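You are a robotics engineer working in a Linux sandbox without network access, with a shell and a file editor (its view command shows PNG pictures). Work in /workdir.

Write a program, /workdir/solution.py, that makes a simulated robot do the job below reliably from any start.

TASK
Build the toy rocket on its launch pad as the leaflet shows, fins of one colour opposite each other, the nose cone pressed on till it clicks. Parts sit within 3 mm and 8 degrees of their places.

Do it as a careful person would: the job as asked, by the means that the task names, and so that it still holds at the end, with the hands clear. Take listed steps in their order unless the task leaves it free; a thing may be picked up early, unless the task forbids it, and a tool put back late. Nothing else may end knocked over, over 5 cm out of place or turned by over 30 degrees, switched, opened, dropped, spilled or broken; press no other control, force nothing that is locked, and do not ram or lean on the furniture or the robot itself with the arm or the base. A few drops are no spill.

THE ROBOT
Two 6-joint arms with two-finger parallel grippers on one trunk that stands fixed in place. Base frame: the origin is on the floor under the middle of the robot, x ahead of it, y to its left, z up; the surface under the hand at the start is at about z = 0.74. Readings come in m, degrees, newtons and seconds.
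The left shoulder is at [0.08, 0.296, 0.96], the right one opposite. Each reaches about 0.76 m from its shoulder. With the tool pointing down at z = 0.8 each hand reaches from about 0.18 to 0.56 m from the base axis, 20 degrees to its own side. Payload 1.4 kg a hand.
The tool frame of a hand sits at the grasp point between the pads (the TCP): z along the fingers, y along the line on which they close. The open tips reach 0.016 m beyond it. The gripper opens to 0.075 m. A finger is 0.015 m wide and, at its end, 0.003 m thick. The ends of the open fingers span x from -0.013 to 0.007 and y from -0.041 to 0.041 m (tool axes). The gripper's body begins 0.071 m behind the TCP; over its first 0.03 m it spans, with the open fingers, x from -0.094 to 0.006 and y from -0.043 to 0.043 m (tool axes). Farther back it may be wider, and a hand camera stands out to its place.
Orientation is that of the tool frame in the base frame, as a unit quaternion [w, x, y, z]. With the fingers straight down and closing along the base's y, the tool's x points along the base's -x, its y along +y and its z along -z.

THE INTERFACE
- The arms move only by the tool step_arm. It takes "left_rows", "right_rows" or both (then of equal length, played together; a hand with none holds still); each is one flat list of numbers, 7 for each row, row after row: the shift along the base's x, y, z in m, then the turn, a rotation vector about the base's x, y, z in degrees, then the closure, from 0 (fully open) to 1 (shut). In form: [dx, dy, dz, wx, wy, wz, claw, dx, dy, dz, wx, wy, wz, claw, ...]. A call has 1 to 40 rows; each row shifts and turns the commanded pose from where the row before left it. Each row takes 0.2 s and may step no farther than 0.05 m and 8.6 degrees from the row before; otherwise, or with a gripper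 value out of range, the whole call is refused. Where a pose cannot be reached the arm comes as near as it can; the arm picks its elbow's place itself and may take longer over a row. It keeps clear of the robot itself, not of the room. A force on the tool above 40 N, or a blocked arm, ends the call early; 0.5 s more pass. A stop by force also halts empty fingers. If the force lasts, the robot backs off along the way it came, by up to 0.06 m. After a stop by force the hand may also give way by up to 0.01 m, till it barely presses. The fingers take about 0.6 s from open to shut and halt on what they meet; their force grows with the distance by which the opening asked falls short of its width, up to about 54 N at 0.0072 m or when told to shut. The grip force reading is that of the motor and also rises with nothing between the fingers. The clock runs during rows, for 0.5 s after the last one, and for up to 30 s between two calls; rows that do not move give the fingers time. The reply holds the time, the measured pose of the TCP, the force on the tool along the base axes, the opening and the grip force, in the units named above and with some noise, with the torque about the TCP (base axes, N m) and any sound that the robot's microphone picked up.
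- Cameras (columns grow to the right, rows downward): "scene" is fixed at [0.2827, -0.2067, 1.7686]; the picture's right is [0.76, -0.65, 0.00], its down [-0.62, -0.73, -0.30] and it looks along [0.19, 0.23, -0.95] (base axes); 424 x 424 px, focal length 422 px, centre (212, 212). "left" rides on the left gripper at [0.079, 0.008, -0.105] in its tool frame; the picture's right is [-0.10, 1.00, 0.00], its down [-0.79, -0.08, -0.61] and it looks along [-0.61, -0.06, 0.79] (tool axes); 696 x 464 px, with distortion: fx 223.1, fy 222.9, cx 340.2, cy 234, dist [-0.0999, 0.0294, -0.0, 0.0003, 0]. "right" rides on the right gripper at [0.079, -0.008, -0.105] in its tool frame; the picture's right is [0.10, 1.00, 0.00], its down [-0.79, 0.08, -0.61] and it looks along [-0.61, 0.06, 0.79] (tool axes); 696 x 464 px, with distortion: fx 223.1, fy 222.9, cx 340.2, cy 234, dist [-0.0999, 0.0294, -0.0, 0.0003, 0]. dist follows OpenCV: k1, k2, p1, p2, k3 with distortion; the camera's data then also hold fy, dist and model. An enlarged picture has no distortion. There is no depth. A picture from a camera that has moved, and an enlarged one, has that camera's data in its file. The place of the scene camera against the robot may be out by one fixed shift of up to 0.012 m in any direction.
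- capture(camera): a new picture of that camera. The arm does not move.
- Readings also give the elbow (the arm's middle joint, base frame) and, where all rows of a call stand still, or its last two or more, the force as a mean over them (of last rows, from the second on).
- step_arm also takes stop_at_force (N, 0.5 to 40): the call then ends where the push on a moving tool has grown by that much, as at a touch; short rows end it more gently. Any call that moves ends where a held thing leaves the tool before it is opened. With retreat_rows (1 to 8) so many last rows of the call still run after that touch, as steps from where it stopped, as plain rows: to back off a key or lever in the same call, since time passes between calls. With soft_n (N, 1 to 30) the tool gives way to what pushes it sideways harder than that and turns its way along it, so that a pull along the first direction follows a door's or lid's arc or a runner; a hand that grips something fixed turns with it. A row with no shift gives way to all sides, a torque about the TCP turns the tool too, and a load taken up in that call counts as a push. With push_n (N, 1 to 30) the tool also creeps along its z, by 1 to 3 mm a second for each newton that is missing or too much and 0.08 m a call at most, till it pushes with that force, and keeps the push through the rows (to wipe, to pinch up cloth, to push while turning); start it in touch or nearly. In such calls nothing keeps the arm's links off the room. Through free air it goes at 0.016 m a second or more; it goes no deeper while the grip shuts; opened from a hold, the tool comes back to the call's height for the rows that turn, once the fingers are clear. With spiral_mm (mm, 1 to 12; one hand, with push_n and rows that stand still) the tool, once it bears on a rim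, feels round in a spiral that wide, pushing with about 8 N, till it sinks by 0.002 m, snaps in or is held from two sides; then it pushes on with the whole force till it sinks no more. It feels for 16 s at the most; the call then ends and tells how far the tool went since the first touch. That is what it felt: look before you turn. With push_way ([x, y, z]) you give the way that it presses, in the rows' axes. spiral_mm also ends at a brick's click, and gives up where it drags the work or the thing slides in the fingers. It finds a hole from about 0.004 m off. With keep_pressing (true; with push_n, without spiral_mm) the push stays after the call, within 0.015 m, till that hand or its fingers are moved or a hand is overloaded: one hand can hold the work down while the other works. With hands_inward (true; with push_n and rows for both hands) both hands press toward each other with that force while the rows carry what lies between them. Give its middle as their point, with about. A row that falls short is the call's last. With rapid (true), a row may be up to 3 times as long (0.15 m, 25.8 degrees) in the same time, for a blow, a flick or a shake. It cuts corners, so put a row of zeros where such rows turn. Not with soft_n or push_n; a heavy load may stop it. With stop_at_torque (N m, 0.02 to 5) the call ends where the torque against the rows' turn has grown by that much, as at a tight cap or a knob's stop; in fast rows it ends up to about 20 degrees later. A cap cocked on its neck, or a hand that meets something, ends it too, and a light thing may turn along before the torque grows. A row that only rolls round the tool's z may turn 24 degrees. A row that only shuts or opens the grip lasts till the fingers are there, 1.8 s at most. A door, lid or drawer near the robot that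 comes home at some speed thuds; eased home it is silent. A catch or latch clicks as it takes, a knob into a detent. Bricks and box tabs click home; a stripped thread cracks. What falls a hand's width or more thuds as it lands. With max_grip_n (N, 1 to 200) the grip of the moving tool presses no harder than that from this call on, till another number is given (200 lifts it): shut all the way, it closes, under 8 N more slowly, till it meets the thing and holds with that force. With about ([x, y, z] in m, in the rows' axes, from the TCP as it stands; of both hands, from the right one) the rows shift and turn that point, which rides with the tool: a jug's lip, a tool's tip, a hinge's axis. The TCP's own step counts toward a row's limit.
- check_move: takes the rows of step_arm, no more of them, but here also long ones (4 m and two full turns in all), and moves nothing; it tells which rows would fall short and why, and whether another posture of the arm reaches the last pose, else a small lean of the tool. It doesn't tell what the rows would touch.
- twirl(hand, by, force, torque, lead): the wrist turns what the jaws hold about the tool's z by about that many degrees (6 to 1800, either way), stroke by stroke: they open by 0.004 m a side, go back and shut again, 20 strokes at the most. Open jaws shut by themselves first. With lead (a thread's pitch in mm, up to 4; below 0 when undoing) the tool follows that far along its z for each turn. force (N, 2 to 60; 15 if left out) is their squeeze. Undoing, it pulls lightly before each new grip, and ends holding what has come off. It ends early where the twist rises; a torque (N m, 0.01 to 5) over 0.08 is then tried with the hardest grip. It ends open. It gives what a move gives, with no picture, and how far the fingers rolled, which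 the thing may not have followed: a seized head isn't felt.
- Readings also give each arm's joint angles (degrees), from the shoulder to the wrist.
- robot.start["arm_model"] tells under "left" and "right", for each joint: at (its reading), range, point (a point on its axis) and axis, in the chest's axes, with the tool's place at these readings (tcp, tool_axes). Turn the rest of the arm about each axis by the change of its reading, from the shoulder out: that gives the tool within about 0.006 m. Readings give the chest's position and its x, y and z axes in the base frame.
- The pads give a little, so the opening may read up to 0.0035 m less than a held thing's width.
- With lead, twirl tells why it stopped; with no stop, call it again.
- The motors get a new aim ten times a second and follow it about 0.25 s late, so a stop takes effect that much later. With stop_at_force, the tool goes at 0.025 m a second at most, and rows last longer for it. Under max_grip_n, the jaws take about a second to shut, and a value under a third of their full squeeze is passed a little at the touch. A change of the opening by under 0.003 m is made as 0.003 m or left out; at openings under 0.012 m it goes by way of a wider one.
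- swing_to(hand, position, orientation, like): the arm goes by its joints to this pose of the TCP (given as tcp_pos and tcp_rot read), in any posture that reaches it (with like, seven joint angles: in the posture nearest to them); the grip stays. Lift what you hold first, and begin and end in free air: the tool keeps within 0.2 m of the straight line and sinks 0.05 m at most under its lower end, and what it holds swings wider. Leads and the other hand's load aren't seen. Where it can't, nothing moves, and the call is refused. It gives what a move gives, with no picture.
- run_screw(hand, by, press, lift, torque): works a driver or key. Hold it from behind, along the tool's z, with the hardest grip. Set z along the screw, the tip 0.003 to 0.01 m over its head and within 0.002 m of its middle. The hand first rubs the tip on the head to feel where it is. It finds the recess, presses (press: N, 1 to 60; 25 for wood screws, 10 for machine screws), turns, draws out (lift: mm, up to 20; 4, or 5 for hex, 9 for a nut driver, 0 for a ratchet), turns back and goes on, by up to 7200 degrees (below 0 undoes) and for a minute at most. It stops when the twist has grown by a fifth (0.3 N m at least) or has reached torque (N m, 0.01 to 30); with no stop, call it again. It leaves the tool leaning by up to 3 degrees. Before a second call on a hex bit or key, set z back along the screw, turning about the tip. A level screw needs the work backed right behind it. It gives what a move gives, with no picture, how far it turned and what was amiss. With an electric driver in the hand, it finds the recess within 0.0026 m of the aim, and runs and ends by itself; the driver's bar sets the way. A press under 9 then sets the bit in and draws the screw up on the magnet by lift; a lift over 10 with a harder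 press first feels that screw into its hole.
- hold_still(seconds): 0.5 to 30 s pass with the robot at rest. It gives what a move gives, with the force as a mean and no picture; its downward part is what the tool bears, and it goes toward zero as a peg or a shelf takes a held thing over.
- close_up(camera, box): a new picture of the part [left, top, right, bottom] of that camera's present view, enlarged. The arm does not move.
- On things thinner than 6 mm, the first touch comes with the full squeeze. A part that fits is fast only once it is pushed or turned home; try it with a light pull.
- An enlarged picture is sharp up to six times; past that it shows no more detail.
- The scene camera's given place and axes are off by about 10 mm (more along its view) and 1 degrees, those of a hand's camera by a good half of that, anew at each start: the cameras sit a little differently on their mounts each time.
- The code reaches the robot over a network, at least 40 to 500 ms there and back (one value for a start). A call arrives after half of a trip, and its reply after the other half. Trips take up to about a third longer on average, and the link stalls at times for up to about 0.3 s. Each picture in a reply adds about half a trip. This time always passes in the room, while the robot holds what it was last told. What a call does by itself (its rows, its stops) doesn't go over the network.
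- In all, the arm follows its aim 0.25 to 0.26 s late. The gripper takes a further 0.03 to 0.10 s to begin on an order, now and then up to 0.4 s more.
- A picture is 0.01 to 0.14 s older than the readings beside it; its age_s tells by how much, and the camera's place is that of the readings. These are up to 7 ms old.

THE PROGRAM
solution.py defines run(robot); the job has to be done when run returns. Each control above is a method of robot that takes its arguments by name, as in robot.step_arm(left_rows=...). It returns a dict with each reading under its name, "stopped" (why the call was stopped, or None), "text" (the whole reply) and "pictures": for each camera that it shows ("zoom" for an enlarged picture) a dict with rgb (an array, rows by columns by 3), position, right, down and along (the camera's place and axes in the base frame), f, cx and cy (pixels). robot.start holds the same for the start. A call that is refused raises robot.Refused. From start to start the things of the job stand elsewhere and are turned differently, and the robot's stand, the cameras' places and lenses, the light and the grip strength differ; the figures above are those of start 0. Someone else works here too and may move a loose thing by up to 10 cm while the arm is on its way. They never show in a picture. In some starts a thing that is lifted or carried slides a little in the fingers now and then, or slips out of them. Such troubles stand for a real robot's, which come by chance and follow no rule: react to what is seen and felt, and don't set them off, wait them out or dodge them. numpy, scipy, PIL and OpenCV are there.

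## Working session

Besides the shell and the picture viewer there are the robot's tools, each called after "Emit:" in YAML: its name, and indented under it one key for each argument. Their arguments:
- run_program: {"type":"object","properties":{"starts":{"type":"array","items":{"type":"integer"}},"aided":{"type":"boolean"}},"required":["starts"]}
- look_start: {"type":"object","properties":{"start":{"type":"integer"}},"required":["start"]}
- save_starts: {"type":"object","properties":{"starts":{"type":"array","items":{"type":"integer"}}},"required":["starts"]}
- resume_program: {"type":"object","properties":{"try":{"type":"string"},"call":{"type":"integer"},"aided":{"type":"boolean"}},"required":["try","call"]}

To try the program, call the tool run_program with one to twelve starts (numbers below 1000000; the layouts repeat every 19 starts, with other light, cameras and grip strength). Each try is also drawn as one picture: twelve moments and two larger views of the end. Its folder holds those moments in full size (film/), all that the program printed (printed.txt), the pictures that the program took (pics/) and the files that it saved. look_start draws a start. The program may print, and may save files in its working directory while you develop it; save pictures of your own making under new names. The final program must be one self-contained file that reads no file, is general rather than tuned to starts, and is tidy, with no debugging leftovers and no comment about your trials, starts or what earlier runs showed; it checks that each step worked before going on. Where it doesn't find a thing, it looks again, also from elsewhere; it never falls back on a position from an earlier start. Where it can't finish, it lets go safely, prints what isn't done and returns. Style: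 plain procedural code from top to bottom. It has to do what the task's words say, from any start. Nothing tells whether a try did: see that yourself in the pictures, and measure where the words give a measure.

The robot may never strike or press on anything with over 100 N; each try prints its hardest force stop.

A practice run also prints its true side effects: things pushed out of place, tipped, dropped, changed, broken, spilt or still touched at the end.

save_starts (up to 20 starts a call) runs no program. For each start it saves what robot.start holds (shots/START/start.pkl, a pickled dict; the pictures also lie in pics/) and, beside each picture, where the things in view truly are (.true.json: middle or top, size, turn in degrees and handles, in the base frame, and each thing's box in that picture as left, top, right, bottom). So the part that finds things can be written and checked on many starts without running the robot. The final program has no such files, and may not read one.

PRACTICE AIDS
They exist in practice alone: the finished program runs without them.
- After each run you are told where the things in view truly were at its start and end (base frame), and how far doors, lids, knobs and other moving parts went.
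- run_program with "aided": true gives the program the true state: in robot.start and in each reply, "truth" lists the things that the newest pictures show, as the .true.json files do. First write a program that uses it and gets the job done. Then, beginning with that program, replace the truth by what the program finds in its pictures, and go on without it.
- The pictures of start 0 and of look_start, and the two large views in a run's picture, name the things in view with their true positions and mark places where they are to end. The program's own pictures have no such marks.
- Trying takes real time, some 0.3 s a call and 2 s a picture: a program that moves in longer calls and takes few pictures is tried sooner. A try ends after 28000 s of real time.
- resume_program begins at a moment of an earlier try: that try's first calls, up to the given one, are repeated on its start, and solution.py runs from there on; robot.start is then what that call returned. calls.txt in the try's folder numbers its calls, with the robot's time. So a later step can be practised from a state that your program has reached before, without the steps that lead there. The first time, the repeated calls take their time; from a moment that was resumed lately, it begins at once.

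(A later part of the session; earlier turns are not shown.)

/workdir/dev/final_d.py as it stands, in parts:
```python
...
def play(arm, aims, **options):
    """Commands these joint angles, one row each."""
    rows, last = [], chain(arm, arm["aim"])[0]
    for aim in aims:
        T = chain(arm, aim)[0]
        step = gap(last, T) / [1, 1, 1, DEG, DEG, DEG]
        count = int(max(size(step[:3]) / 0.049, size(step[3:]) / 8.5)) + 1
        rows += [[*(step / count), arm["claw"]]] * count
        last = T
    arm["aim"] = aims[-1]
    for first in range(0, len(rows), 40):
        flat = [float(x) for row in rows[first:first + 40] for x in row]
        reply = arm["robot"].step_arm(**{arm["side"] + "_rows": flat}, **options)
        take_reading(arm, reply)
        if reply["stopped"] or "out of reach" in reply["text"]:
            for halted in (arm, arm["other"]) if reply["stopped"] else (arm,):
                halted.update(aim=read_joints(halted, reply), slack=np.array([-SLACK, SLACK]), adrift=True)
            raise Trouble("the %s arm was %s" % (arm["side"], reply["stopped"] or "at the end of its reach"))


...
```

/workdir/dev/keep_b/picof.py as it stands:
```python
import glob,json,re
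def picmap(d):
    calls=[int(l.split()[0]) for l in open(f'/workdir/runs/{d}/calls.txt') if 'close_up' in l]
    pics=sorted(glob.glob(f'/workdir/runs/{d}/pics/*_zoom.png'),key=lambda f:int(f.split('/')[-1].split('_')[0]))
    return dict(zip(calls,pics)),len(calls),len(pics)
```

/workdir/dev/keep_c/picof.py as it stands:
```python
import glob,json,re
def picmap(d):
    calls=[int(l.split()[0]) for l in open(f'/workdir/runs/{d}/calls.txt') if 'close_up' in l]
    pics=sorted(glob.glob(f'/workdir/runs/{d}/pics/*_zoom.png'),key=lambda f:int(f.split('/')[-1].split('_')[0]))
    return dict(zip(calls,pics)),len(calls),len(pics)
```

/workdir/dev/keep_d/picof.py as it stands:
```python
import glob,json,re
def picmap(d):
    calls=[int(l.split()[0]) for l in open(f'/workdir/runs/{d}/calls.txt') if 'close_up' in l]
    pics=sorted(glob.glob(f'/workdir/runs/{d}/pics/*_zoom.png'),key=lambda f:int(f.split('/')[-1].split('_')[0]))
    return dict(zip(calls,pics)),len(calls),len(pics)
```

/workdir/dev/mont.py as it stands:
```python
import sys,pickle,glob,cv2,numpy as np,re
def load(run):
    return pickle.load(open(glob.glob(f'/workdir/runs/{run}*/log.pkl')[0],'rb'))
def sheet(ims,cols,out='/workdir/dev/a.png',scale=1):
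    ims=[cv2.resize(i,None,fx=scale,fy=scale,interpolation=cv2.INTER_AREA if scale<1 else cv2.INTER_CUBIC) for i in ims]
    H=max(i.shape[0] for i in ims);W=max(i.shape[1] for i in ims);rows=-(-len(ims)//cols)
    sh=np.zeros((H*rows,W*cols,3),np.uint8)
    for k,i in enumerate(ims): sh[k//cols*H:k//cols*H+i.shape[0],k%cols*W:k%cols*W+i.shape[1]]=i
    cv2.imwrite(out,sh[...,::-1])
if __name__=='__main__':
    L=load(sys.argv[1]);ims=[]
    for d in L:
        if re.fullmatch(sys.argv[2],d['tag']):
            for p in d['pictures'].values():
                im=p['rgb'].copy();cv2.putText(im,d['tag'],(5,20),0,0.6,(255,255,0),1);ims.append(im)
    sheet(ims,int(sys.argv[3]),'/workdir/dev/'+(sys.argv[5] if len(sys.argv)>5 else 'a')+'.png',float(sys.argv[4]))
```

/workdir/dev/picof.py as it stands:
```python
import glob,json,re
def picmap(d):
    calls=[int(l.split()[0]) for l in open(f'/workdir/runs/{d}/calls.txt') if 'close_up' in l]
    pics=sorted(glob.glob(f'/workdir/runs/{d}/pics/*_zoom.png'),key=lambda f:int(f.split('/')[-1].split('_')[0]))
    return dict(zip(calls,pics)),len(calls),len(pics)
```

View /workdir/dev/a.png

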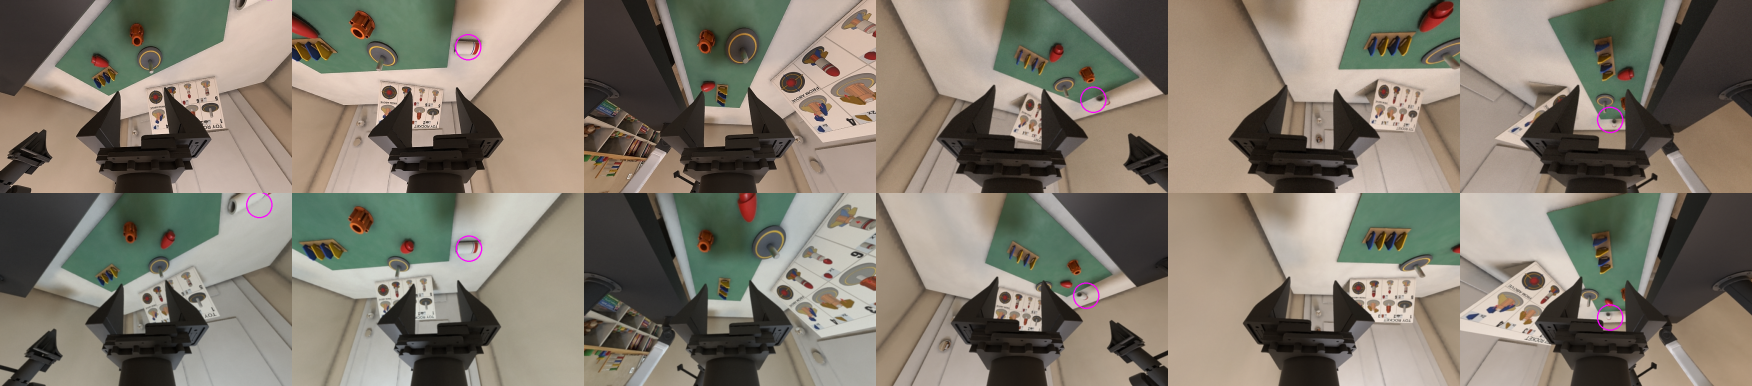

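Emit:
run_program:
  starts: [76000,76001,76002,76003,76004,76005,76006,76007,76008]

```text
start 76000: the program ran to its end; ended at 736 s after 405 calls; force stops 0; side effects: none; picture: runs/047_start76000/film.png
truly, at the start (base frame, m): launch pad middle [0.506, 0.139, 0.791], turned -101.0 degrees; fin hub middle [0.334, 0.048, 0.782], turned 176.0 degrees; yellow rocket fin middle [0.432, -0.074, 0.775], turned 178.0 degrees; blue rocket fin middle [0.431, -0.11, 0.775], turned 178.0 degrees; yellow rocket fin middle [0.43, -0.146, 0.775], turned 178.0 degrees; blue rocket fin middle [0.428, -0.182, 0.775], turned 178.0 degrees; rocket body tube middle [0.505, 0.363, 0.796], turned -22.0 degrees; nose cone middle [0.331, 0.306, 0.769], turned -128.0 degrees; green project board middle [0.426, 0.062, 0.744], turned -92.0 degrees; fin holder middle [0.429, -0.128, 0.756], turned -92.0 degrees
truly, at the end (base frame, m): launch pad middle [0.437, 0.05, 0.791], turned -120.0 degrees; fin hub middle [0.438, 0.05, 0.796], turned 42.0 degrees; yellow rocket fin middle [0.412, 0.078, 0.789], turned 132.0 degrees; blue rocket fin middle [0.466, 0.075, 0.789], turned 42.0 degrees; yellow rocket fin middle [0.463, 0.021, 0.789], turned -48.0 degrees; blue rocket fin middle [0.409, 0.024, 0.789], turned -138.0 degrees; rocket body tube middle [0.438, 0.05, 0.86], turned -75.0 degrees; nose cone middle [0.438, 0.05, 0.929], turned 152.0 degrees; fin holder middle [0.429, -0.127, 0.756], turned -92.0 degrees; green project board middle [0.426, 0.062, 0.744], turned -92.0 degrees
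The rocket is built.

start 76001: the program ran to its end; ended at 828 s after 456 calls; force stops 0; side effects: none; picture: runs/047_start76001/film.png
truly, at the start (base frame, m): launch pad middle [0.567, 0.044, 0.791], turned 43.0 degrees; fin hub middle [0.353, 0.014, 0.782], turned -172.0 degrees; yellow rocket fin middle [0.445, -0.087, 0.775], turned -178.0 degrees; blue rocket fin middle [0.447, -0.123, 0.775], turned -178.0 degrees; yellow rocket fin middle [0.448, -0.159, 0.775], turned -178.0 degrees; blue rocket fin middle [0.449, -0.195, 0.775], turned -178.0 degrees; rocket body tube middle [0.435, 0.268, 0.796], turned 91.0 degrees; nose cone middle [0.463, 0.199, 0.769], turned -78.0 degrees; green project board middle [0.428, 0.048, 0.744], turned -88.0 degrees; fin holder middle [0.446, -0.141, 0.756], turned -88.0 degrees
truly, at the end (base frame, m): launch pad middle [0.453, 0.051, 0.791], turned 41.0 degrees; fin hub middle [0.453, 0.051, 0.796], turned -48.0 degrees; yellow rocket fin middle [0.478, 0.022, 0.789], turned -48.0 degrees; blue rocket fin middle [0.481, 0.076, 0.789], turned 42.0 degrees; yellow rocket fin middle [0.428, 0.079, 0.789], turned 132.0 degrees; blue rocket fin middle [0.425, 0.026, 0.789], turned -138.0 degrees; rocket body tube middle [0.454, 0.051, 0.86], turned 61.0 degrees; nose cone middle [0.454, 0.051, 0.929], turned 146.0 degrees; fin holder middle [0.445, -0.139, 0.756], turned -88.0 degrees; green project board middle [0.428, 0.048, 0.744], turned -88.0 degrees
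The rocket is built.

start 76002: the program ran to its end; ended at 791 s after 456 calls; force stops 0; side effects: none; picture: runs/047_start76002/film.png
truly, at the start (base frame, m): launch pad middle [0.535, -0.082, 0.79], turned 103.0 degrees; fin hub middle [0.355, 0.069, 0.782], turned -153.0 degrees; yellow rocket fin middle [0.382, -0.179, 0.775], turned 179.0 degrees; blue rocket fin middle [0.382, -0.215, 0.775], turned 179.0 degrees; yellow rocket fin middle [0.381, -0.251, 0.775], turned 179.0 degrees; blue rocket fin middle [0.38, -0.287, 0.775], turned 179.0 degrees; rocket body tube middle [0.393, 0.152, 0.796], turned 149.0 degrees; nose cone middle [0.494, 0.232, 0.769], turned -176.0 degrees; fin holder middle [0.379, -0.233, 0.756], turned -91.0 degrees; green project board middle [0.373, -0.043, 0.744], turned -91.0 degrees
truly, at the end (base frame, m): launch pad middle [0.425, -0.028, 0.791], turned 117.0 degrees; fin hub middle [0.426, -0.028, 0.796], turned 126.0 degrees; yellow rocket fin middle [0.403, 0.003, 0.789], turned 126.0 degrees; blue rocket fin middle [0.456, -0.005, 0.789], turned 36.0 degrees; yellow rocket fin middle [0.448, -0.059, 0.789], turned -54.0 degrees; blue rocket fin middle [0.395, -0.05, 0.789], turned -144.0 degrees; rocket body tube middle [0.425, -0.027, 0.86], turned 130.0 degrees; nose cone middle [0.425, -0.027, 0.929], turned 147.0 degrees; fin holder middle [0.379, -0.229, 0.756], turned -90.0 degrees; green project board middle [0.373, -0.043, 0.744], turned -91.0 degrees
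Trouble: the tube doesn't sit in the fingers as it did
The rocket is built.

start 76003: the program ran to its end; ended at 900 s after 460 calls; force stops 0; side effects: none; picture: runs/047_start76003/film.png
truly, at the start (base frame, m): launch pad middle [0.498, 0.081, 0.791], turned -169.0 degrees; fin hub middle [0.324, 0.008, 0.782], turned -105.0 degrees; yellow rocket fin middle [0.433, -0.07, 0.775], turned -177.0 degrees; blue rocket fin middle [0.435, -0.106, 0.775], turned -177.0 degrees; yellow rocket fin middle [0.437, -0.142, 0.775], turned -177.0 degrees; blue rocket fin middle [0.439, -0.178, 0.775], turned -177.0 degrees; rocket body tube middle [0.531, 0.229, 0.796], turned -167.0 degrees; nose cone middle [0.326, 0.287, 0.769], turned 157.0 degrees; green project board middle [0.413, 0.065, 0.744], turned -87.0 degrees; fin holder middle [0.434, -0.124, 0.756], turned -87.0 degrees; rocket leaflet middle [0.694, 0.007, 0.873], turned -90.0 degrees
truly, at the end (base frame, m): launch pad middle [0.439, 0.077, 0.791], turned -169.0 degrees; fin hub middle [0.439, 0.077, 0.796], turned -44.0 degrees; yellow rocket fin middle [0.467, 0.05, 0.789], turned -44.0 degrees; blue rocket fin middle [0.466, 0.104, 0.789], turned 46.0 degrees; yellow rocket fin middle [0.412, 0.103, 0.789], turned 136.0 degrees; blue rocket fin middle [0.413, 0.049, 0.789], turned -134.0 degrees; rocket body tube middle [0.44, 0.077, 0.86], turned 170.0 degrees; nose cone middle [0.44, 0.077, 0.929], turned 153.0 degrees; fin holder middle [0.434, -0.123, 0.756], turned -87.0 degrees; green project board middle [0.413, 0.065, 0.744], turned -87.0 degrees
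The rocket is built.

start 76004: the program ran to its end; ended at 760 s after 427 calls; force stops 0; side effects: none; picture: runs/047_start76004/film.png
truly, at the start (base frame, m): launch pad middle [0.483, 0.041, 0.791], turned -8.0 degrees; fin hub middle [0.335, 0.088, 0.782], turned -108.0 degrees; yellow rocket fin middle [0.359, -0.092, 0.775], turned -179.0 degrees; blue rocket fin middle [0.36, -0.128, 0.775], turned -179.0 degrees; yellow rocket fin middle [0.36, -0.164, 0.775], turned -179.0 degrees; blue rocket fin middle [0.361, -0.2, 0.775], turned -179.0 degrees; rocket body tube middle [0.378, 0.359, 0.796], turned -31.0 degrees; nose cone middle [0.477, 0.164, 0.769], turned -20.0 degrees; fin holder middle [0.358, -0.146, 0.756], turned -89.0 degrees; green project board middle [0.346, 0.044, 0.744], turned -89.0 degrees
truly, at the end (base frame, m): launch pad middle [0.43, 0.023, 0.791], turned -6.0 degrees; fin hub middle [0.43, 0.023, 0.796], turned 129.0 degrees; yellow rocket fin middle [0.406, 0.053, 0.789], turned 128.0 degrees; blue rocket fin middle [0.46, 0.047, 0.789], turned 38.0 degrees; yellow rocket fin middle [0.454, -0.007, 0.789], turned -51.0 degrees; blue rocket fin middle [0.4, 0.0, 0.789], turned -141.0 degrees; rocket body tube middle [0.429, 0.024, 0.86], turned -82.0 degrees; nose cone middle [0.429, 0.024, 0.929], turned 129.0 degrees; fin holder middle [0.358, -0.142, 0.756], turned -89.0 degrees; green project board middle [0.346, 0.044, 0.744], turned -89.0 degrees
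The rocket is built.

start 76005: the program ran to its end; ended at 865 s after 531 calls; force stops 0; side effects: none; picture: runs/047_start76005/film.png
truly, at the start (base frame, m): launch pad middle [0.556, 0.097, 0.791], turned 170.0 degrees; fin hub middle [0.383, 0.175, 0.782], turned 36.0 degrees; yellow rocket fin middle [0.493, -0.041, 0.775], turned -178.0 degrees; blue rocket fin middle [0.494, -0.077, 0.775], turned -178.0 degrees; yellow rocket fin middle [0.496, -0.113, 0.775], turned -178.0 degrees; blue rocket fin middle [0.497, -0.149, 0.775], turned -178.0 degrees; rocket body tube middle [0.594, 0.284, 0.796], turned -5.0 degrees; nose cone middle [0.422, 0.299, 0.769], turned -84.0 degrees
truly, at the end (base frame, m): launch pad middle [0.381, 0.038, 0.791], turned 156.0 degrees; fin hub middle [0.381, 0.038, 0.796], turned 137.0 degrees; yellow rocket fin middle [0.409, 0.012, 0.789], turned -43.0 degrees; blue rocket fin middle [0.407, 0.066, 0.789], turned 47.0 degrees; yellow rocket fin middle [0.353, 0.064, 0.789], turned 137.0 degrees; blue rocket fin middle [0.355, 0.01, 0.789], turned -133.0 degrees; rocket body tube middle [0.381, 0.038, 0.86], turned -44.0 degrees; nose cone middle [0.381, 0.038, 0.929], turned 173.0 degrees; green project board middle [0.477, 0.094, 0.744], turned -88.0 degrees; fin holder middle [0.493, -0.096, 0.756], turned -88.0 degrees
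The rocket is built.

start 76006: the program ran to its end; ended at 919 s after 518 calls; force stops 0; side effects: none; picture: runs/047_start76006/film.png
truly, at the start (base frame, m): launch pad middle [0.513, 0.099, 0.791], turned -104.0 degrees; fin hub middle [0.325, 0.187, 0.782], turned -128.0 degrees; yellow rocket fin middle [0.415, -0.042, 0.775], turned 178.0 degrees; blue rocket fin middle [0.414, -0.078, 0.775], turned 178.0 degrees; yellow rocket fin middle [0.412, -0.114, 0.775], turned 178.0 degrees; blue rocket fin middle [0.411, -0.149, 0.775], turned 178.0 degrees; rocket body tube middle [0.349, 0.261, 0.796], turned 58.0 degrees; nose cone middle [0.44, 0.273, 0.769], turned -105.0 degrees; fin holder middle [0.411, -0.095, 0.756], turned -92.0 degrees; green project board middle [0.409, 0.095, 0.744], turned -92.0 degrees
truly, at the end (base frame, m): launch pad middle [0.392, 0.067, 0.791], turned -122.0 degrees; fin hub middle [0.392, 0.066, 0.796], turned 135.0 degrees; yellow rocket fin middle [0.365, 0.094, 0.789], turned 135.0 degrees; blue rocket fin middle [0.419, 0.093, 0.789], turned 45.0 degrees; yellow rocket fin middle [0.418, 0.039, 0.789], turned -45.0 degrees; blue rocket fin middle [0.365, 0.04, 0.789], turned -135.0 degrees; rocket body tube middle [0.391, 0.066, 0.86], turned 33.0 degrees; nose cone middle [0.391, 0.066, 0.929], turned 117.0 degrees; green project board middle [0.409, 0.095, 0.744], turned -92.0 degrees; fin holder middle [0.411, -0.096, 0.756], turned -92.0 degrees
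Trouble: the pad is not where it was
Trouble: the tube doesn't sit in the fingers as it did
The rocket is built.

start 76007: the program ran to its end; ended at 781 s after 416 calls; force stops 0; side effects: none; picture: runs/047_start76007/film.png
truly, at the start (base frame, m): launch pad middle [0.399, 0.008, 0.791], turned -145.0 degrees; fin hub middle [0.274, -0.096, 0.782], turned -24.0 degrees; yellow rocket fin middle [0.359, -0.201, 0.775], turned -178.0 degrees; blue rocket fin middle [0.36, -0.237, 0.775], turned -178.0 degrees; yellow rocket fin middle [0.362, -0.273, 0.775], turned -178.0 degrees; blue rocket fin middle [0.363, -0.309, 0.775], turned -178.0 degrees; rocket body tube middle [0.468, 0.147, 0.796], turned 137.0 degrees; nose cone middle [0.275, 0.216, 0.769], turned 68.0 degrees; green project board middle [0.343, -0.066, 0.744], turned -88.0 degrees; fin holder middle [0.359, -0.255, 0.756], turned -88.0 degrees; rocket leaflet middle [0.731, 0.048, 0.873], turned -103.0 degrees
truly, at the end (base frame, m): launch pad middle [0.399, 0.008, 0.791], turned -145.0 degrees; fin hub middle [0.399, 0.007, 0.796], turned 42.0 degrees; yellow rocket fin middle [0.425, -0.021, 0.789], turned -48.0 degrees; blue rocket fin middle [0.428, 0.033, 0.789], turned 42.0 degrees; yellow rocket fin middle [0.374, 0.036, 0.789], turned 132.0 degrees; blue rocket fin middle [0.371, -0.018, 0.789], turned -138.0 degrees; rocket body tube middle [0.399, 0.007, 0.86], turned 112.0 degrees; nose cone middle [0.399, 0.007, 0.929], turned 137.0 degrees; fin holder middle [0.36, -0.255, 0.756], turned -89.0 degrees; green project board middle [0.343, -0.066, 0.744], turned -88.0 degrees
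The rocket is built.

start 76008: the program ran to its end; ended at 1092 s after 509 calls; force stops 0; side effects: none; picture: runs/047_start76008/film.png
truly, at the start (base frame, m): launch pad middle [0.393, 0.15, 0.791], turned -105.0 degrees; fin hub middle [0.279, 0.159, 0.782], turned -67.0 degrees; yellow rocket fin middle [0.351, -0.04, 0.775], turned -178.0 degrees; blue rocket fin middle [0.352, -0.076, 0.775], turned -178.0 degrees; yellow rocket fin middle [0.353, -0.112, 0.775], turned -178.0 degrees; blue rocket fin middle [0.354, -0.148, 0.775], turned -178.0 degrees; rocket body tube middle [0.364, 0.492, 0.761], turned -4.0 degrees; nose cone middle [0.283, -0.029, 0.769], turned 21.0 degrees; fin holder middle [0.351, -0.094, 0.756], turned -88.0 degrees; green project board middle [0.335, 0.095, 0.744], turned -88.0 degrees
truly, at the end (base frame, m): launch pad middle [0.408, 0.073, 0.791], turned -118.0 degrees; fin hub middle [0.408, 0.073, 0.796], turned 136.0 degrees; yellow rocket fin middle [0.381, 0.099, 0.789], turned 136.0 degrees; blue rocket fin middle [0.435, 0.1, 0.789], turned 46.0 degrees; yellow rocket fin middle [0.436, 0.046, 0.789], turned -44.0 degrees; blue rocket fin middle [0.382, 0.045, 0.789], turned -134.0 degrees; rocket body tube middle [0.408, 0.073, 0.86], turned 172.0 degrees; nose cone middle [0.408, 0.073, 0.929], turned 130.0 degrees; fin holder middle [0.348, -0.085, 0.756], turned -84.0 degrees; green project board middle [0.336, 0.095, 0.744], turned -88.0 degrees
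Trouble: the left arm was stopped in row 6 (left hand): the held thing left the tool; the commanded pose is now the measured one
The rocket is built.
```

Emit:
run_program:
  starts: [76009,76010,76011,76012,76013,76014,76015,76016,76017,76018]

```text
start 76009: the program ran to its end; ended at 921 s after 446 calls; force stops 0; side effects: none; picture: runs/048_start76009/film.png
truly, at the start (base frame, m): launch pad middle [0.488, 0.15, 0.791], turned 74.0 degrees; fin hub middle [0.273, 0.14, 0.782], turned 32.0 degrees; yellow rocket fin middle [0.359, -0.047, 0.775], turned 180.0 degrees; blue rocket fin middle [0.359, -0.083, 0.775], turned 180.0 degrees; yellow rocket fin middle [0.359, -0.119, 0.775], turned 180.0 degrees; blue rocket fin middle [0.359, -0.155, 0.775], turned 180.0 degrees; rocket body tube middle [0.413, 0.491, 0.761], turned -3.0 degrees; nose cone middle [0.382, 0.233, 0.769], turned -55.0 degrees; fin holder middle [0.357, -0.101, 0.756], turned -90.0 degrees; green project board middle [0.347, 0.089, 0.744], turned -90.0 degrees; rocket leaflet middle [0.731, 0.107, 0.873], turned -86.0 degrees
truly, at the end (base frame, m): launch pad middle [0.398, 0.071, 0.791], turned 60.0 degrees; fin hub middle [0.398, 0.071, 0.796], turned -41.0 degrees; yellow rocket fin middle [0.37, 0.096, 0.789], turned 139.0 degrees; blue rocket fin middle [0.423, 0.1, 0.789], turned 49.0 degrees; yellow rocket fin middle [0.427, 0.046, 0.789], turned -41.0 degrees; blue rocket fin middle [0.373, 0.042, 0.789], turned -131.0 degrees; rocket body tube middle [0.398, 0.071, 0.86], turned 146.0 degrees; nose cone middle [0.398, 0.071, 0.929], turned -175.0 degrees; fin holder middle [0.357, -0.097, 0.756], turned -90.0 degrees; green project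 board middle [0.347, 0.09, 0.744], turned -90.0 degrees
The rocket is built.

start 76010: the program ran to its end; ended at 1009 s after 519 calls; force stops 0; side effects: none; picture: runs/048_start76010/film.png
truly, at the start (base frame, m): launch pad middle [0.428, 0.167, 0.791], turned 128.0 degrees; fin hub middle [0.244, 0.107, 0.782], turned -68.0 degrees; yellow rocket fin middle [0.34, -0.084, 0.775], turned 177.0 degrees; blue rocket fin middle [0.338, -0.12, 0.775], turned 177.0 degrees; yellow rocket fin middle [0.336, -0.156, 0.775], turned 177.0 degrees; blue rocket fin middle [0.334, -0.192, 0.775], turned 177.0 degrees; rocket body tube middle [0.405, 0.327, 0.796], turned 119.0 degrees; nose cone middle [0.251, 0.277, 0.769], turned -9.0 degrees; fin holder middle [0.336, -0.138, 0.756], turned -93.0 degrees; green project board middle [0.337, 0.053, 0.744], turned -93.0 degrees; rocket leaflet middle [0.744, -0.023, 0.873], turned -103.0 degrees
truly, at the end (base frame, m): launch pad middle [0.394, 0.044, 0.791], turned 114.0 degrees; fin hub middle [0.394, 0.044, 0.796], turned -45.0 degrees; yellow rocket fin middle [0.42, 0.017, 0.789], turned -45.0 degrees; blue rocket fin middle [0.42, 0.071, 0.789], turned 45.0 degrees; yellow rocket fin middle [0.367, 0.071, 0.789], turned 135.0 degrees; blue rocket fin middle [0.367, 0.017, 0.789], turned -135.0 degrees; rocket body tube middle [0.394, 0.044, 0.86], turned 72.0 degrees; nose cone middle [0.394, 0.044, 0.929], turned 146.0 degrees; fin holder middle [0.336, -0.134, 0.756], turned -93.0 degrees; green project board middle [0.337, 0.053, 0.744], turned -93.0 degrees
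Trouble: the hub is not where it was
Trouble: the left arm was stopped in row 8 (left hand): the held thing left the tool; the commanded pose is now the measured one
The rocket is built.

start 76011: the program ran to its end; ended at 898 s after 431 calls; force stops 0; side effects: none; picture: runs/048_start76011/film.png
truly, at the start (base frame, m): launch pad middle [0.406, 0.026, 0.791], turned 126.0 degrees; fin hub middle [0.242, 0.083, 0.782], turned -116.0 degrees; yellow rocket fin middle [0.353, -0.141, 0.775], turned 179.0 degrees; blue rocket fin middle [0.352, -0.177, 0.775], turned 179.0 degrees; yellow rocket fin middle [0.352, -0.213, 0.775], turned 179.0 degrees; blue rocket fin middle [0.351, -0.249, 0.775], turned 179.0 degrees; rocket body tube middle [0.346, 0.18, 0.796], turned 166.0 degrees; nose cone middle [0.454, 0.177, 0.769], turned 137.0 degrees; fin holder middle [0.35, -0.195, 0.756], turned -91.0 degrees; green project board middle [0.342, -0.005, 0.744], turned -91.0 degrees; rocket leaflet middle [0.674, 0.07, 0.873], turned -109.0 degrees
truly, at the end (base frame, m): launch pad middle [0.406, 0.026, 0.791], turned 125.0 degrees; fin hub middle [0.406, 0.026, 0.796], turned 134.0 degrees; yellow rocket fin middle [0.38, 0.053, 0.789], turned 134.0 degrees; blue rocket fin middle [0.434, 0.052, 0.789], turned 44.0 degrees; yellow rocket fin middle [0.433, -0.002, 0.789], turned -46.0 degrees; blue rocket fin middle [0.379, -0.001, 0.789], turned -135.0 degrees; rocket body tube middle [0.407, 0.026, 0.86], turned 148.0 degrees; nose cone middle [0.407, 0.026, 0.929], turned 142.0 degrees; fin holder middle [0.35, -0.192, 0.756], turned -90.0 degrees
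The rocket is built.

start 76012: the program ran to its end; ended at 1051 s after 494 calls; force stops 0; side effects: none; picture: runs/048_start76012/film.png
truly, at the start (base frame, m): launch pad middle [0.576, 0.037, 0.791], turned -13.0 degrees; fin hub middle [0.403, -0.001, 0.782], turned 102.0 degrees; yellow rocket fin middle [0.441, -0.127, 0.775], turned 179.0 degrees; blue rocket fin middle [0.44, -0.163, 0.775], turned 179.0 degrees; yellow rocket fin middle [0.439, -0.199, 0.775], turned 179.0 degrees; blue rocket fin middle [0.439, -0.235, 0.775], turned 179.0 degrees; rocket body tube middle [0.361, 0.272, 0.796], turned 116.0 degrees; nose cone middle [0.538, 0.31, 0.769], turned 72.0 degrees; fin holder middle [0.438, -0.181, 0.756], turned -91.0 degrees; green project board middle [0.433, 0.009, 0.744], turned -91.0 degrees
truly, at the end (base frame, m): launch pad middle [0.387, 0.051, 0.791], turned -13.0 degrees; fin hub middle [0.388, 0.051, 0.796], turned -133.0 degrees; yellow rocket fin middle [0.415, 0.025, 0.789], turned -43.0 degrees; blue rocket fin middle [0.414, 0.078, 0.789], turned 47.0 degrees; yellow rocket fin middle [0.36, 0.077, 0.789], turned 137.0 degrees; blue rocket fin middle [0.362, 0.023, 0.789], turned -133.0 degrees; rocket body tube middle [0.388, 0.051, 0.86], turned 92.0 degrees; nose cone middle [0.388, 0.051, 0.929], turned 63.0 degrees; fin holder middle [0.438, -0.175, 0.756], turned -90.0 degrees
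Trouble: the hub is not where it was
The rocket is built.

start 76013: the program ran to its end; ended at 948 s after 445 calls; force stops 0; side effects: none; picture: runs/048_start76013/film.png
truly, at the start (base frame, m): launch pad middle [0.488, -0.101, 0.791], turned 65.0 degrees; fin hub middle [0.304, 0.128, 0.782], turned -111.0 degrees; yellow rocket fin middle [0.357, -0.151, 0.775], turned -180.0 degrees; blue rocket fin middle [0.357, -0.187, 0.775], turned -180.0 degrees; yellow rocket fin middle [0.357, -0.223, 0.775], turned -180.0 degrees; blue rocket fin middle [0.357, -0.259, 0.775], turned -180.0 degrees; rocket body tube middle [0.471, 0.209, 0.796], turned -56.0 degrees; nose cone middle [0.581, 0.039, 0.76], turned -139.0 degrees; green project board middle [0.345, -0.015, 0.744], turned -90.0 degrees; fin holder middle [0.355, -0.205, 0.756], turned -90.0 degrees
truly, at the end (base frame, m): launch pad middle [0.387, 0.038, 0.791], turned 64.0 degrees; fin hub middle [0.387, 0.037, 0.796], turned -45.0 degrees; yellow rocket fin middle [0.414, 0.01, 0.789], turned -45.0 degrees; blue rocket fin middle [0.414, 0.064, 0.789], turned 45.0 degrees; yellow rocket fin middle [0.36, 0.064, 0.789], turned 135.0 degrees; blue rocket fin middle [0.36, 0.01, 0.789], turned -135.0 degrees; rocket body tube middle [0.387, 0.038, 0.86], turned -81.0 degrees; nose cone middle [0.387, 0.038, 0.929], turned 53.0 degrees; fin holder middle [0.355, -0.2, 0.756], turned -91.0 degrees; green project board middle [0.345, -0.015, 0.744], turned -90.0 degrees
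The rocket is built.

start 76014: the program ran to its end; ended at 948 s after 494 calls; force stops 0; side effects: none; picture: runs/048_start76014/film.png
truly, at the start (base frame, m): launch pad middle [0.525, 0.037, 0.791], turned -162.0 degrees; fin hub middle [0.375, 0.024, 0.782], turned 163.0 degrees; yellow rocket fin middle [0.414, -0.225, 0.775], turned -178.0 degrees; blue rocket fin middle [0.415, -0.261, 0.775], turned -178.0 degrees; yellow rocket fin middle [0.417, -0.297, 0.775], turned -178.0 degrees; blue rocket fin middle [0.418, -0.333, 0.775], turned -178.0 degrees; rocket body tube middle [0.443, 0.211, 0.796], turned -151.0 degrees; nose cone middle [0.314, 0.119, 0.769], turned 25.0 degrees; fin holder middle [0.414, -0.279, 0.756], turned -88.0 degrees; green project board middle [0.398, -0.089, 0.744], turned -88.0 degrees
truly, at the end (base frame, m): launch pad middle [0.434, 0.106, 0.791], turned -162.0 degrees; fin hub middle [0.435, 0.106, 0.796], turned -133.0 degrees; yellow rocket fin middle [0.462, 0.079, 0.789], turned -43.0 degrees; blue rocket fin middle [0.461, 0.133, 0.789], turned 47.0 degrees; yellow rocket fin middle [0.407, 0.132, 0.789], turned 137.0 degrees; blue rocket fin middle [0.408, 0.078, 0.789], turned -134.0 degrees; rocket body tube middle [0.435, 0.105, 0.86], turned -164.0 degrees; nose cone middle [0.435, 0.105, 0.929], turned -180.0 degrees; fin holder middle [0.414, -0.278, 0.756], turned -88.0 degrees; green project board middle [0.398, -0.089, 0.744], turned -88.0 degrees
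Trouble: the right arm was stopped in row 6 (right hand): the held thing left the tool; the commanded pose is now the measured one
The rocket is built.

start 76015: the program ran to its end; ended at 768 s after 434 calls; force stops 0; side effects: none; picture: runs/048_start76015/film.png
truly, at the start (base frame, m): launch pad middle [0.403, 0.027, 0.791], turned -134.0 degrees; fin hub middle [0.255, -0.043, 0.782], turned -78.0 degrees; yellow rocket fin middle [0.304, -0.133, 0.775], turned -178.0 degrees; blue rocket fin middle [0.305, -0.169, 0.775], turned -178.0 degrees; yellow rocket fin middle [0.306, -0.205, 0.775], turned -178.0 degrees; blue rocket fin middle [0.307, -0.241, 0.775], turned -178.0 degrees; rocket body tube middle [0.27, 0.263, 0.796], turned -142.0 degrees; nose cone middle [0.376, 0.252, 0.769], turned -149.0 degrees; fin holder middle [0.304, -0.187, 0.756], turned -88.0 degrees; green project board middle [0.289, 0.003, 0.744], turned -88.0 degrees; rocket leaflet middle [0.671, -0.03, 0.873], turned -108.0 degrees
truly, at the end (base frame, m): launch pad middle [0.37, 0.039, 0.791], turned -135.0 degrees; fin hub middle [0.371, 0.039, 0.796], turned 46.0 degrees; yellow rocket fin middle [0.398, 0.012, 0.789], turned -44.0 degrees; blue rocket fin middle [0.398, 0.066, 0.789], turned 45.0 degrees; yellow rocket fin middle [0.344, 0.066, 0.789], turned 136.0 degrees; blue rocket fin middle [0.344, 0.011, 0.789], turned -134.0 degrees; rocket body tube middle [0.371, 0.038, 0.86], turned -164.0 degrees; nose cone middle [0.371, 0.038, 0.929], turned 110.0 degrees; fin holder middle [0.304, -0.188, 0.756], turned -89.0 degrees
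The rocket is built.

start 76016: the program ran to its end; ended at 1089 s after 661 calls; force stops 0; side effects: none; picture: runs/048_start76016/film.png
truly, at the start (base frame, m): launch pad middle [0.424, 0.061, 0.791], turned 98.0 degrees; fin hub middle [0.219, 0.002, 0.782], turned 67.0 degrees; yellow rocket fin middle [0.314, -0.12, 0.775], turned 174.0 degrees; blue rocket fin middle [0.31, -0.156, 0.775], turned 174.0 degrees; yellow rocket fin middle [0.307, -0.192, 0.775], turned 174.0 degrees; blue rocket fin middle [0.303, -0.227, 0.775], turned 174.0 degrees; rocket body tube middle [0.314, 0.267, 0.796], turned 6.0 degrees; nose cone middle [0.414, 0.211, 0.769], turned 61.0 degrees; fin holder middle [0.307, -0.174, 0.756], turned -96.0 degrees; green project board middle [0.315, 0.017, 0.744], turned -96.0 degrees; rocket leaflet middle [0.675, -0.129, 0.873], turned -108.0 degrees
truly, at the end (base frame, m): launch pad middle [0.391, 0.035, 0.791], turned 101.0 degrees; fin hub middle [0.391, 0.035, 0.796], turned -46.0 degrees; yellow rocket fin middle [0.364, 0.062, 0.789], turned 134.0 degrees; blue rocket fin middle [0.418, 0.061, 0.789], turned 44.0 degrees; yellow rocket fin middle [0.417, 0.007, 0.789], turned -46.0 degrees; blue rocket fin middle [0.363, 0.008, 0.789], turned -136.0 degrees; rocket body tube middle [0.39, 0.035, 0.86], turned -24.0 degrees; nose cone middle [0.39, 0.035, 0.929], turned -168.0 degrees; fin holder middle [0.308, -0.166, 0.756], turned -93.0 degrees; green project board middle [0.315, 0.017, 0.744], turned -96.0 degrees
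Trouble: the first yellow fin won't go onto the hub
The rocket is built.

start 76017: the program ran to its end; ended at 746 s after 424 calls; force stops 0; side effects: none; picture: runs/048_start76017/film.png
truly, at the start (base frame, m): launch pad middle [0.559, -0.117, 0.791], turned 5.0 degrees; fin hub middle [0.429, -0.073, 0.782], turned 145.0 degrees; yellow rocket fin middle [0.416, -0.193, 0.775], turned -179.0 degrees; blue rocket fin middle [0.416, -0.229, 0.775], turned -179.0 degrees; yellow rocket fin middle [0.416, -0.265, 0.775], turned -179.0 degrees; blue rocket fin middle [0.417, -0.301, 0.775], turned -179.0 degrees; rocket body tube middle [0.496, 0.257, 0.796], turned -40.0 degrees; nose cone middle [0.387, 0.237, 0.769], turned -67.0 degrees; fin holder middle [0.415, -0.247, 0.756], turned -89.0 degrees; green project board middle [0.402, -0.057, 0.744], turned -89.0 degrees
truly, at the end (base frame, m): launch pad middle [0.383, 0.056, 0.791], turned 36.0 degrees; fin hub middle [0.383, 0.056, 0.796], turned -133.0 degrees; yellow rocket fin middle [0.411, 0.03, 0.789], turned -43.0 degrees; blue rocket fin middle [0.408, 0.084, 0.789], turned 47.0 degrees; yellow rocket fin middle [0.355, 0.082, 0.789], turned 137.0 degrees; blue rocket fin middle [0.357, 0.028, 0.789], turned -133.0 degrees; rocket body tube middle [0.383, 0.055, 0.86], turned -73.0 degrees; nose cone middle [0.383, 0.055, 0.929], turned 127.0 degrees; fin holder middle [0.414, -0.247, 0.756], turned -90.0 degrees; green project board middle [0.402, -0.057, 0.744], turned -89.0 degrees
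The rocket is built.

start 76018: the program ran to its end; ended at 870 s after 471 calls; force stops 1, the hardest at 40 N; side effects: none; picture: runs/048_start76018/film.png
truly, at the start (base frame, m): launch pad middle [0.496, 0.049, 0.791], turned -9.0 degrees; fin hub middle [0.263, 0.055, 0.782], turned -91.0 degrees; yellow rocket fin middle [0.361, -0.123, 0.775], turned 178.0 degrees; blue rocket fin middle [0.36, -0.159, 0.775], turned 178.0 degrees; yellow rocket fin middle [0.359, -0.195, 0.775], turned 178.0 degrees; blue rocket fin middle [0.358, -0.231, 0.775], turned 178.0 degrees; rocket body tube middle [0.378, 0.209, 0.796], turned -160.0 degrees; nose cone middle [0.318, 0.298, 0.769], turned -94.0 degrees; fin holder middle [0.358, -0.177, 0.756], turned -92.0 degrees; green project board middle [0.354, 0.013, 0.744], turned -92.0 degrees; rocket leaflet middle [0.718, -0.11, 0.873], turned -94.0 degrees
truly, at the end (base frame, m): launch pad middle [0.4, 0.039, 0.791], turned -6.0 degrees; fin hub middle [0.4, 0.039, 0.796], turned 138.0 degrees; yellow rocket fin middle [0.372, 0.065, 0.789], turned 138.0 degrees; blue rocket fin middle [0.425, 0.068, 0.789], turned 48.0 degrees; yellow rocket fin middle [0.428, 0.014, 0.789], turned -42.0 degrees; blue rocket fin middle [0.374, 0.011, 0.789], turned -132.0 degrees; rocket body tube middle [0.4, 0.039, 0.86], turned -179.0 degrees; nose cone middle [0.4, 0.039, 0.929], turned 110.0 degrees; fin holder middle [0.358, -0.177, 0.756], turned -92.0 degrees; green project board middle [0.354, 0.013, 0.744], turned -92.0 degrees
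Trouble: the right arm was stopped in row 3 (right hand): the force on the tool passed its limit at 40 N (the readings are from after the stop); the commanded pose is now the measured one
The rocket is built.
```

```bash
cd /workdir/dev && python3 - <<'E'
import cv2,glob,os,numpy as np
from picof import picmap
from mont import sheet
ims=[]
for d in sorted(os.listdir('/workdir/runs')):
    if d[:3] not in ('046','047','048'):continue
    m,_,_=picmap(d);f=list(m.values())[-1]
    im=cv2.resize(cv2.imread(f)[...,::-1].copy(),(348,232),interpolation=cv2.INTER_AREA)[::-1,::-1].copy()
    cv2.putText(im,d[9:],(4,16),0,.55,(255,255,0),2);ims.append(im)
sheet(ims,5)
E
cut -c1-160 ../runs/048_start76018/calls.txt | awk 'NF>4' | head; tail -95 ../runs/048_start76018/calls.txt | tr '\n' ';' | sed 's/step_arm/S/g;s/close_up/C/g;s/ s / /g'
```

```text
377 689.7 S;378 690.0 C;379 692.4 S;380 692.6 C;381 694.8 S;382 695.7 S;383 699.2 S;384 701.7 S;385 701.9 C;386 705.9 S;387 707.2 S;388 712.0 S;389 712.2 C;390 713.0 C;391 715.7 S;392 716.8 S;393 717.9 S;394 719.1 S;395 720.0 S;396 720.2 C;397 722.0 C;398 724.5 S;399 725.6 S;400 726.7 S;401 727.9 S;402 728.8 S;403 729.0 C;404 730.7 C;405 735.7 S;406 736.5 S;407 736.8 C;408 737.5 C;409 741.1 S;410 743.2 S;411 744.2 S;412 745.7 S;413 747.8 S;414 748.0 C;415 755.2 S;416 756.5 S;417 765.4 S;418 765.6 C;419 768.1 S;420 768.4 C;421 770.5 S;422 771.4 S;423 774.8 S;424 777.3 S;425 777.5 C;426 786.9 S;427 788.2 S;428 793.4 S;429 793.6 C;430 794.3 C;431 796.8 S;432 797.9 S;433 799.1 S;434 800.2 S;435 800.4 C;436 801.1 C;437 803.4 S;438 803.6 C;439 804.3 C;440 807.0 S;441 808.7 S;442 809.6 S;443 809.8 C;444 810.6 C;445 812.3 S;446 813.9 S;447 816.2 S;448 822.8 S;449 824.5 S;450 827.9 S;451 828.1 C;452 830.7 S;453 831.8 S;454 832.0 C;455 834.1 S;456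 835.2 S;457 836.4 S;458 837.5 S;459 838.6 S;460 839.5 S;461 841.8 S;462 844.2 S;463 846.7 S;464 849.2 S;465 850.5 S;466 852.0 S;467 854.3 S;468 859.9 S;469 864.1 S;470 864.3 C;471 869.6 S;
```

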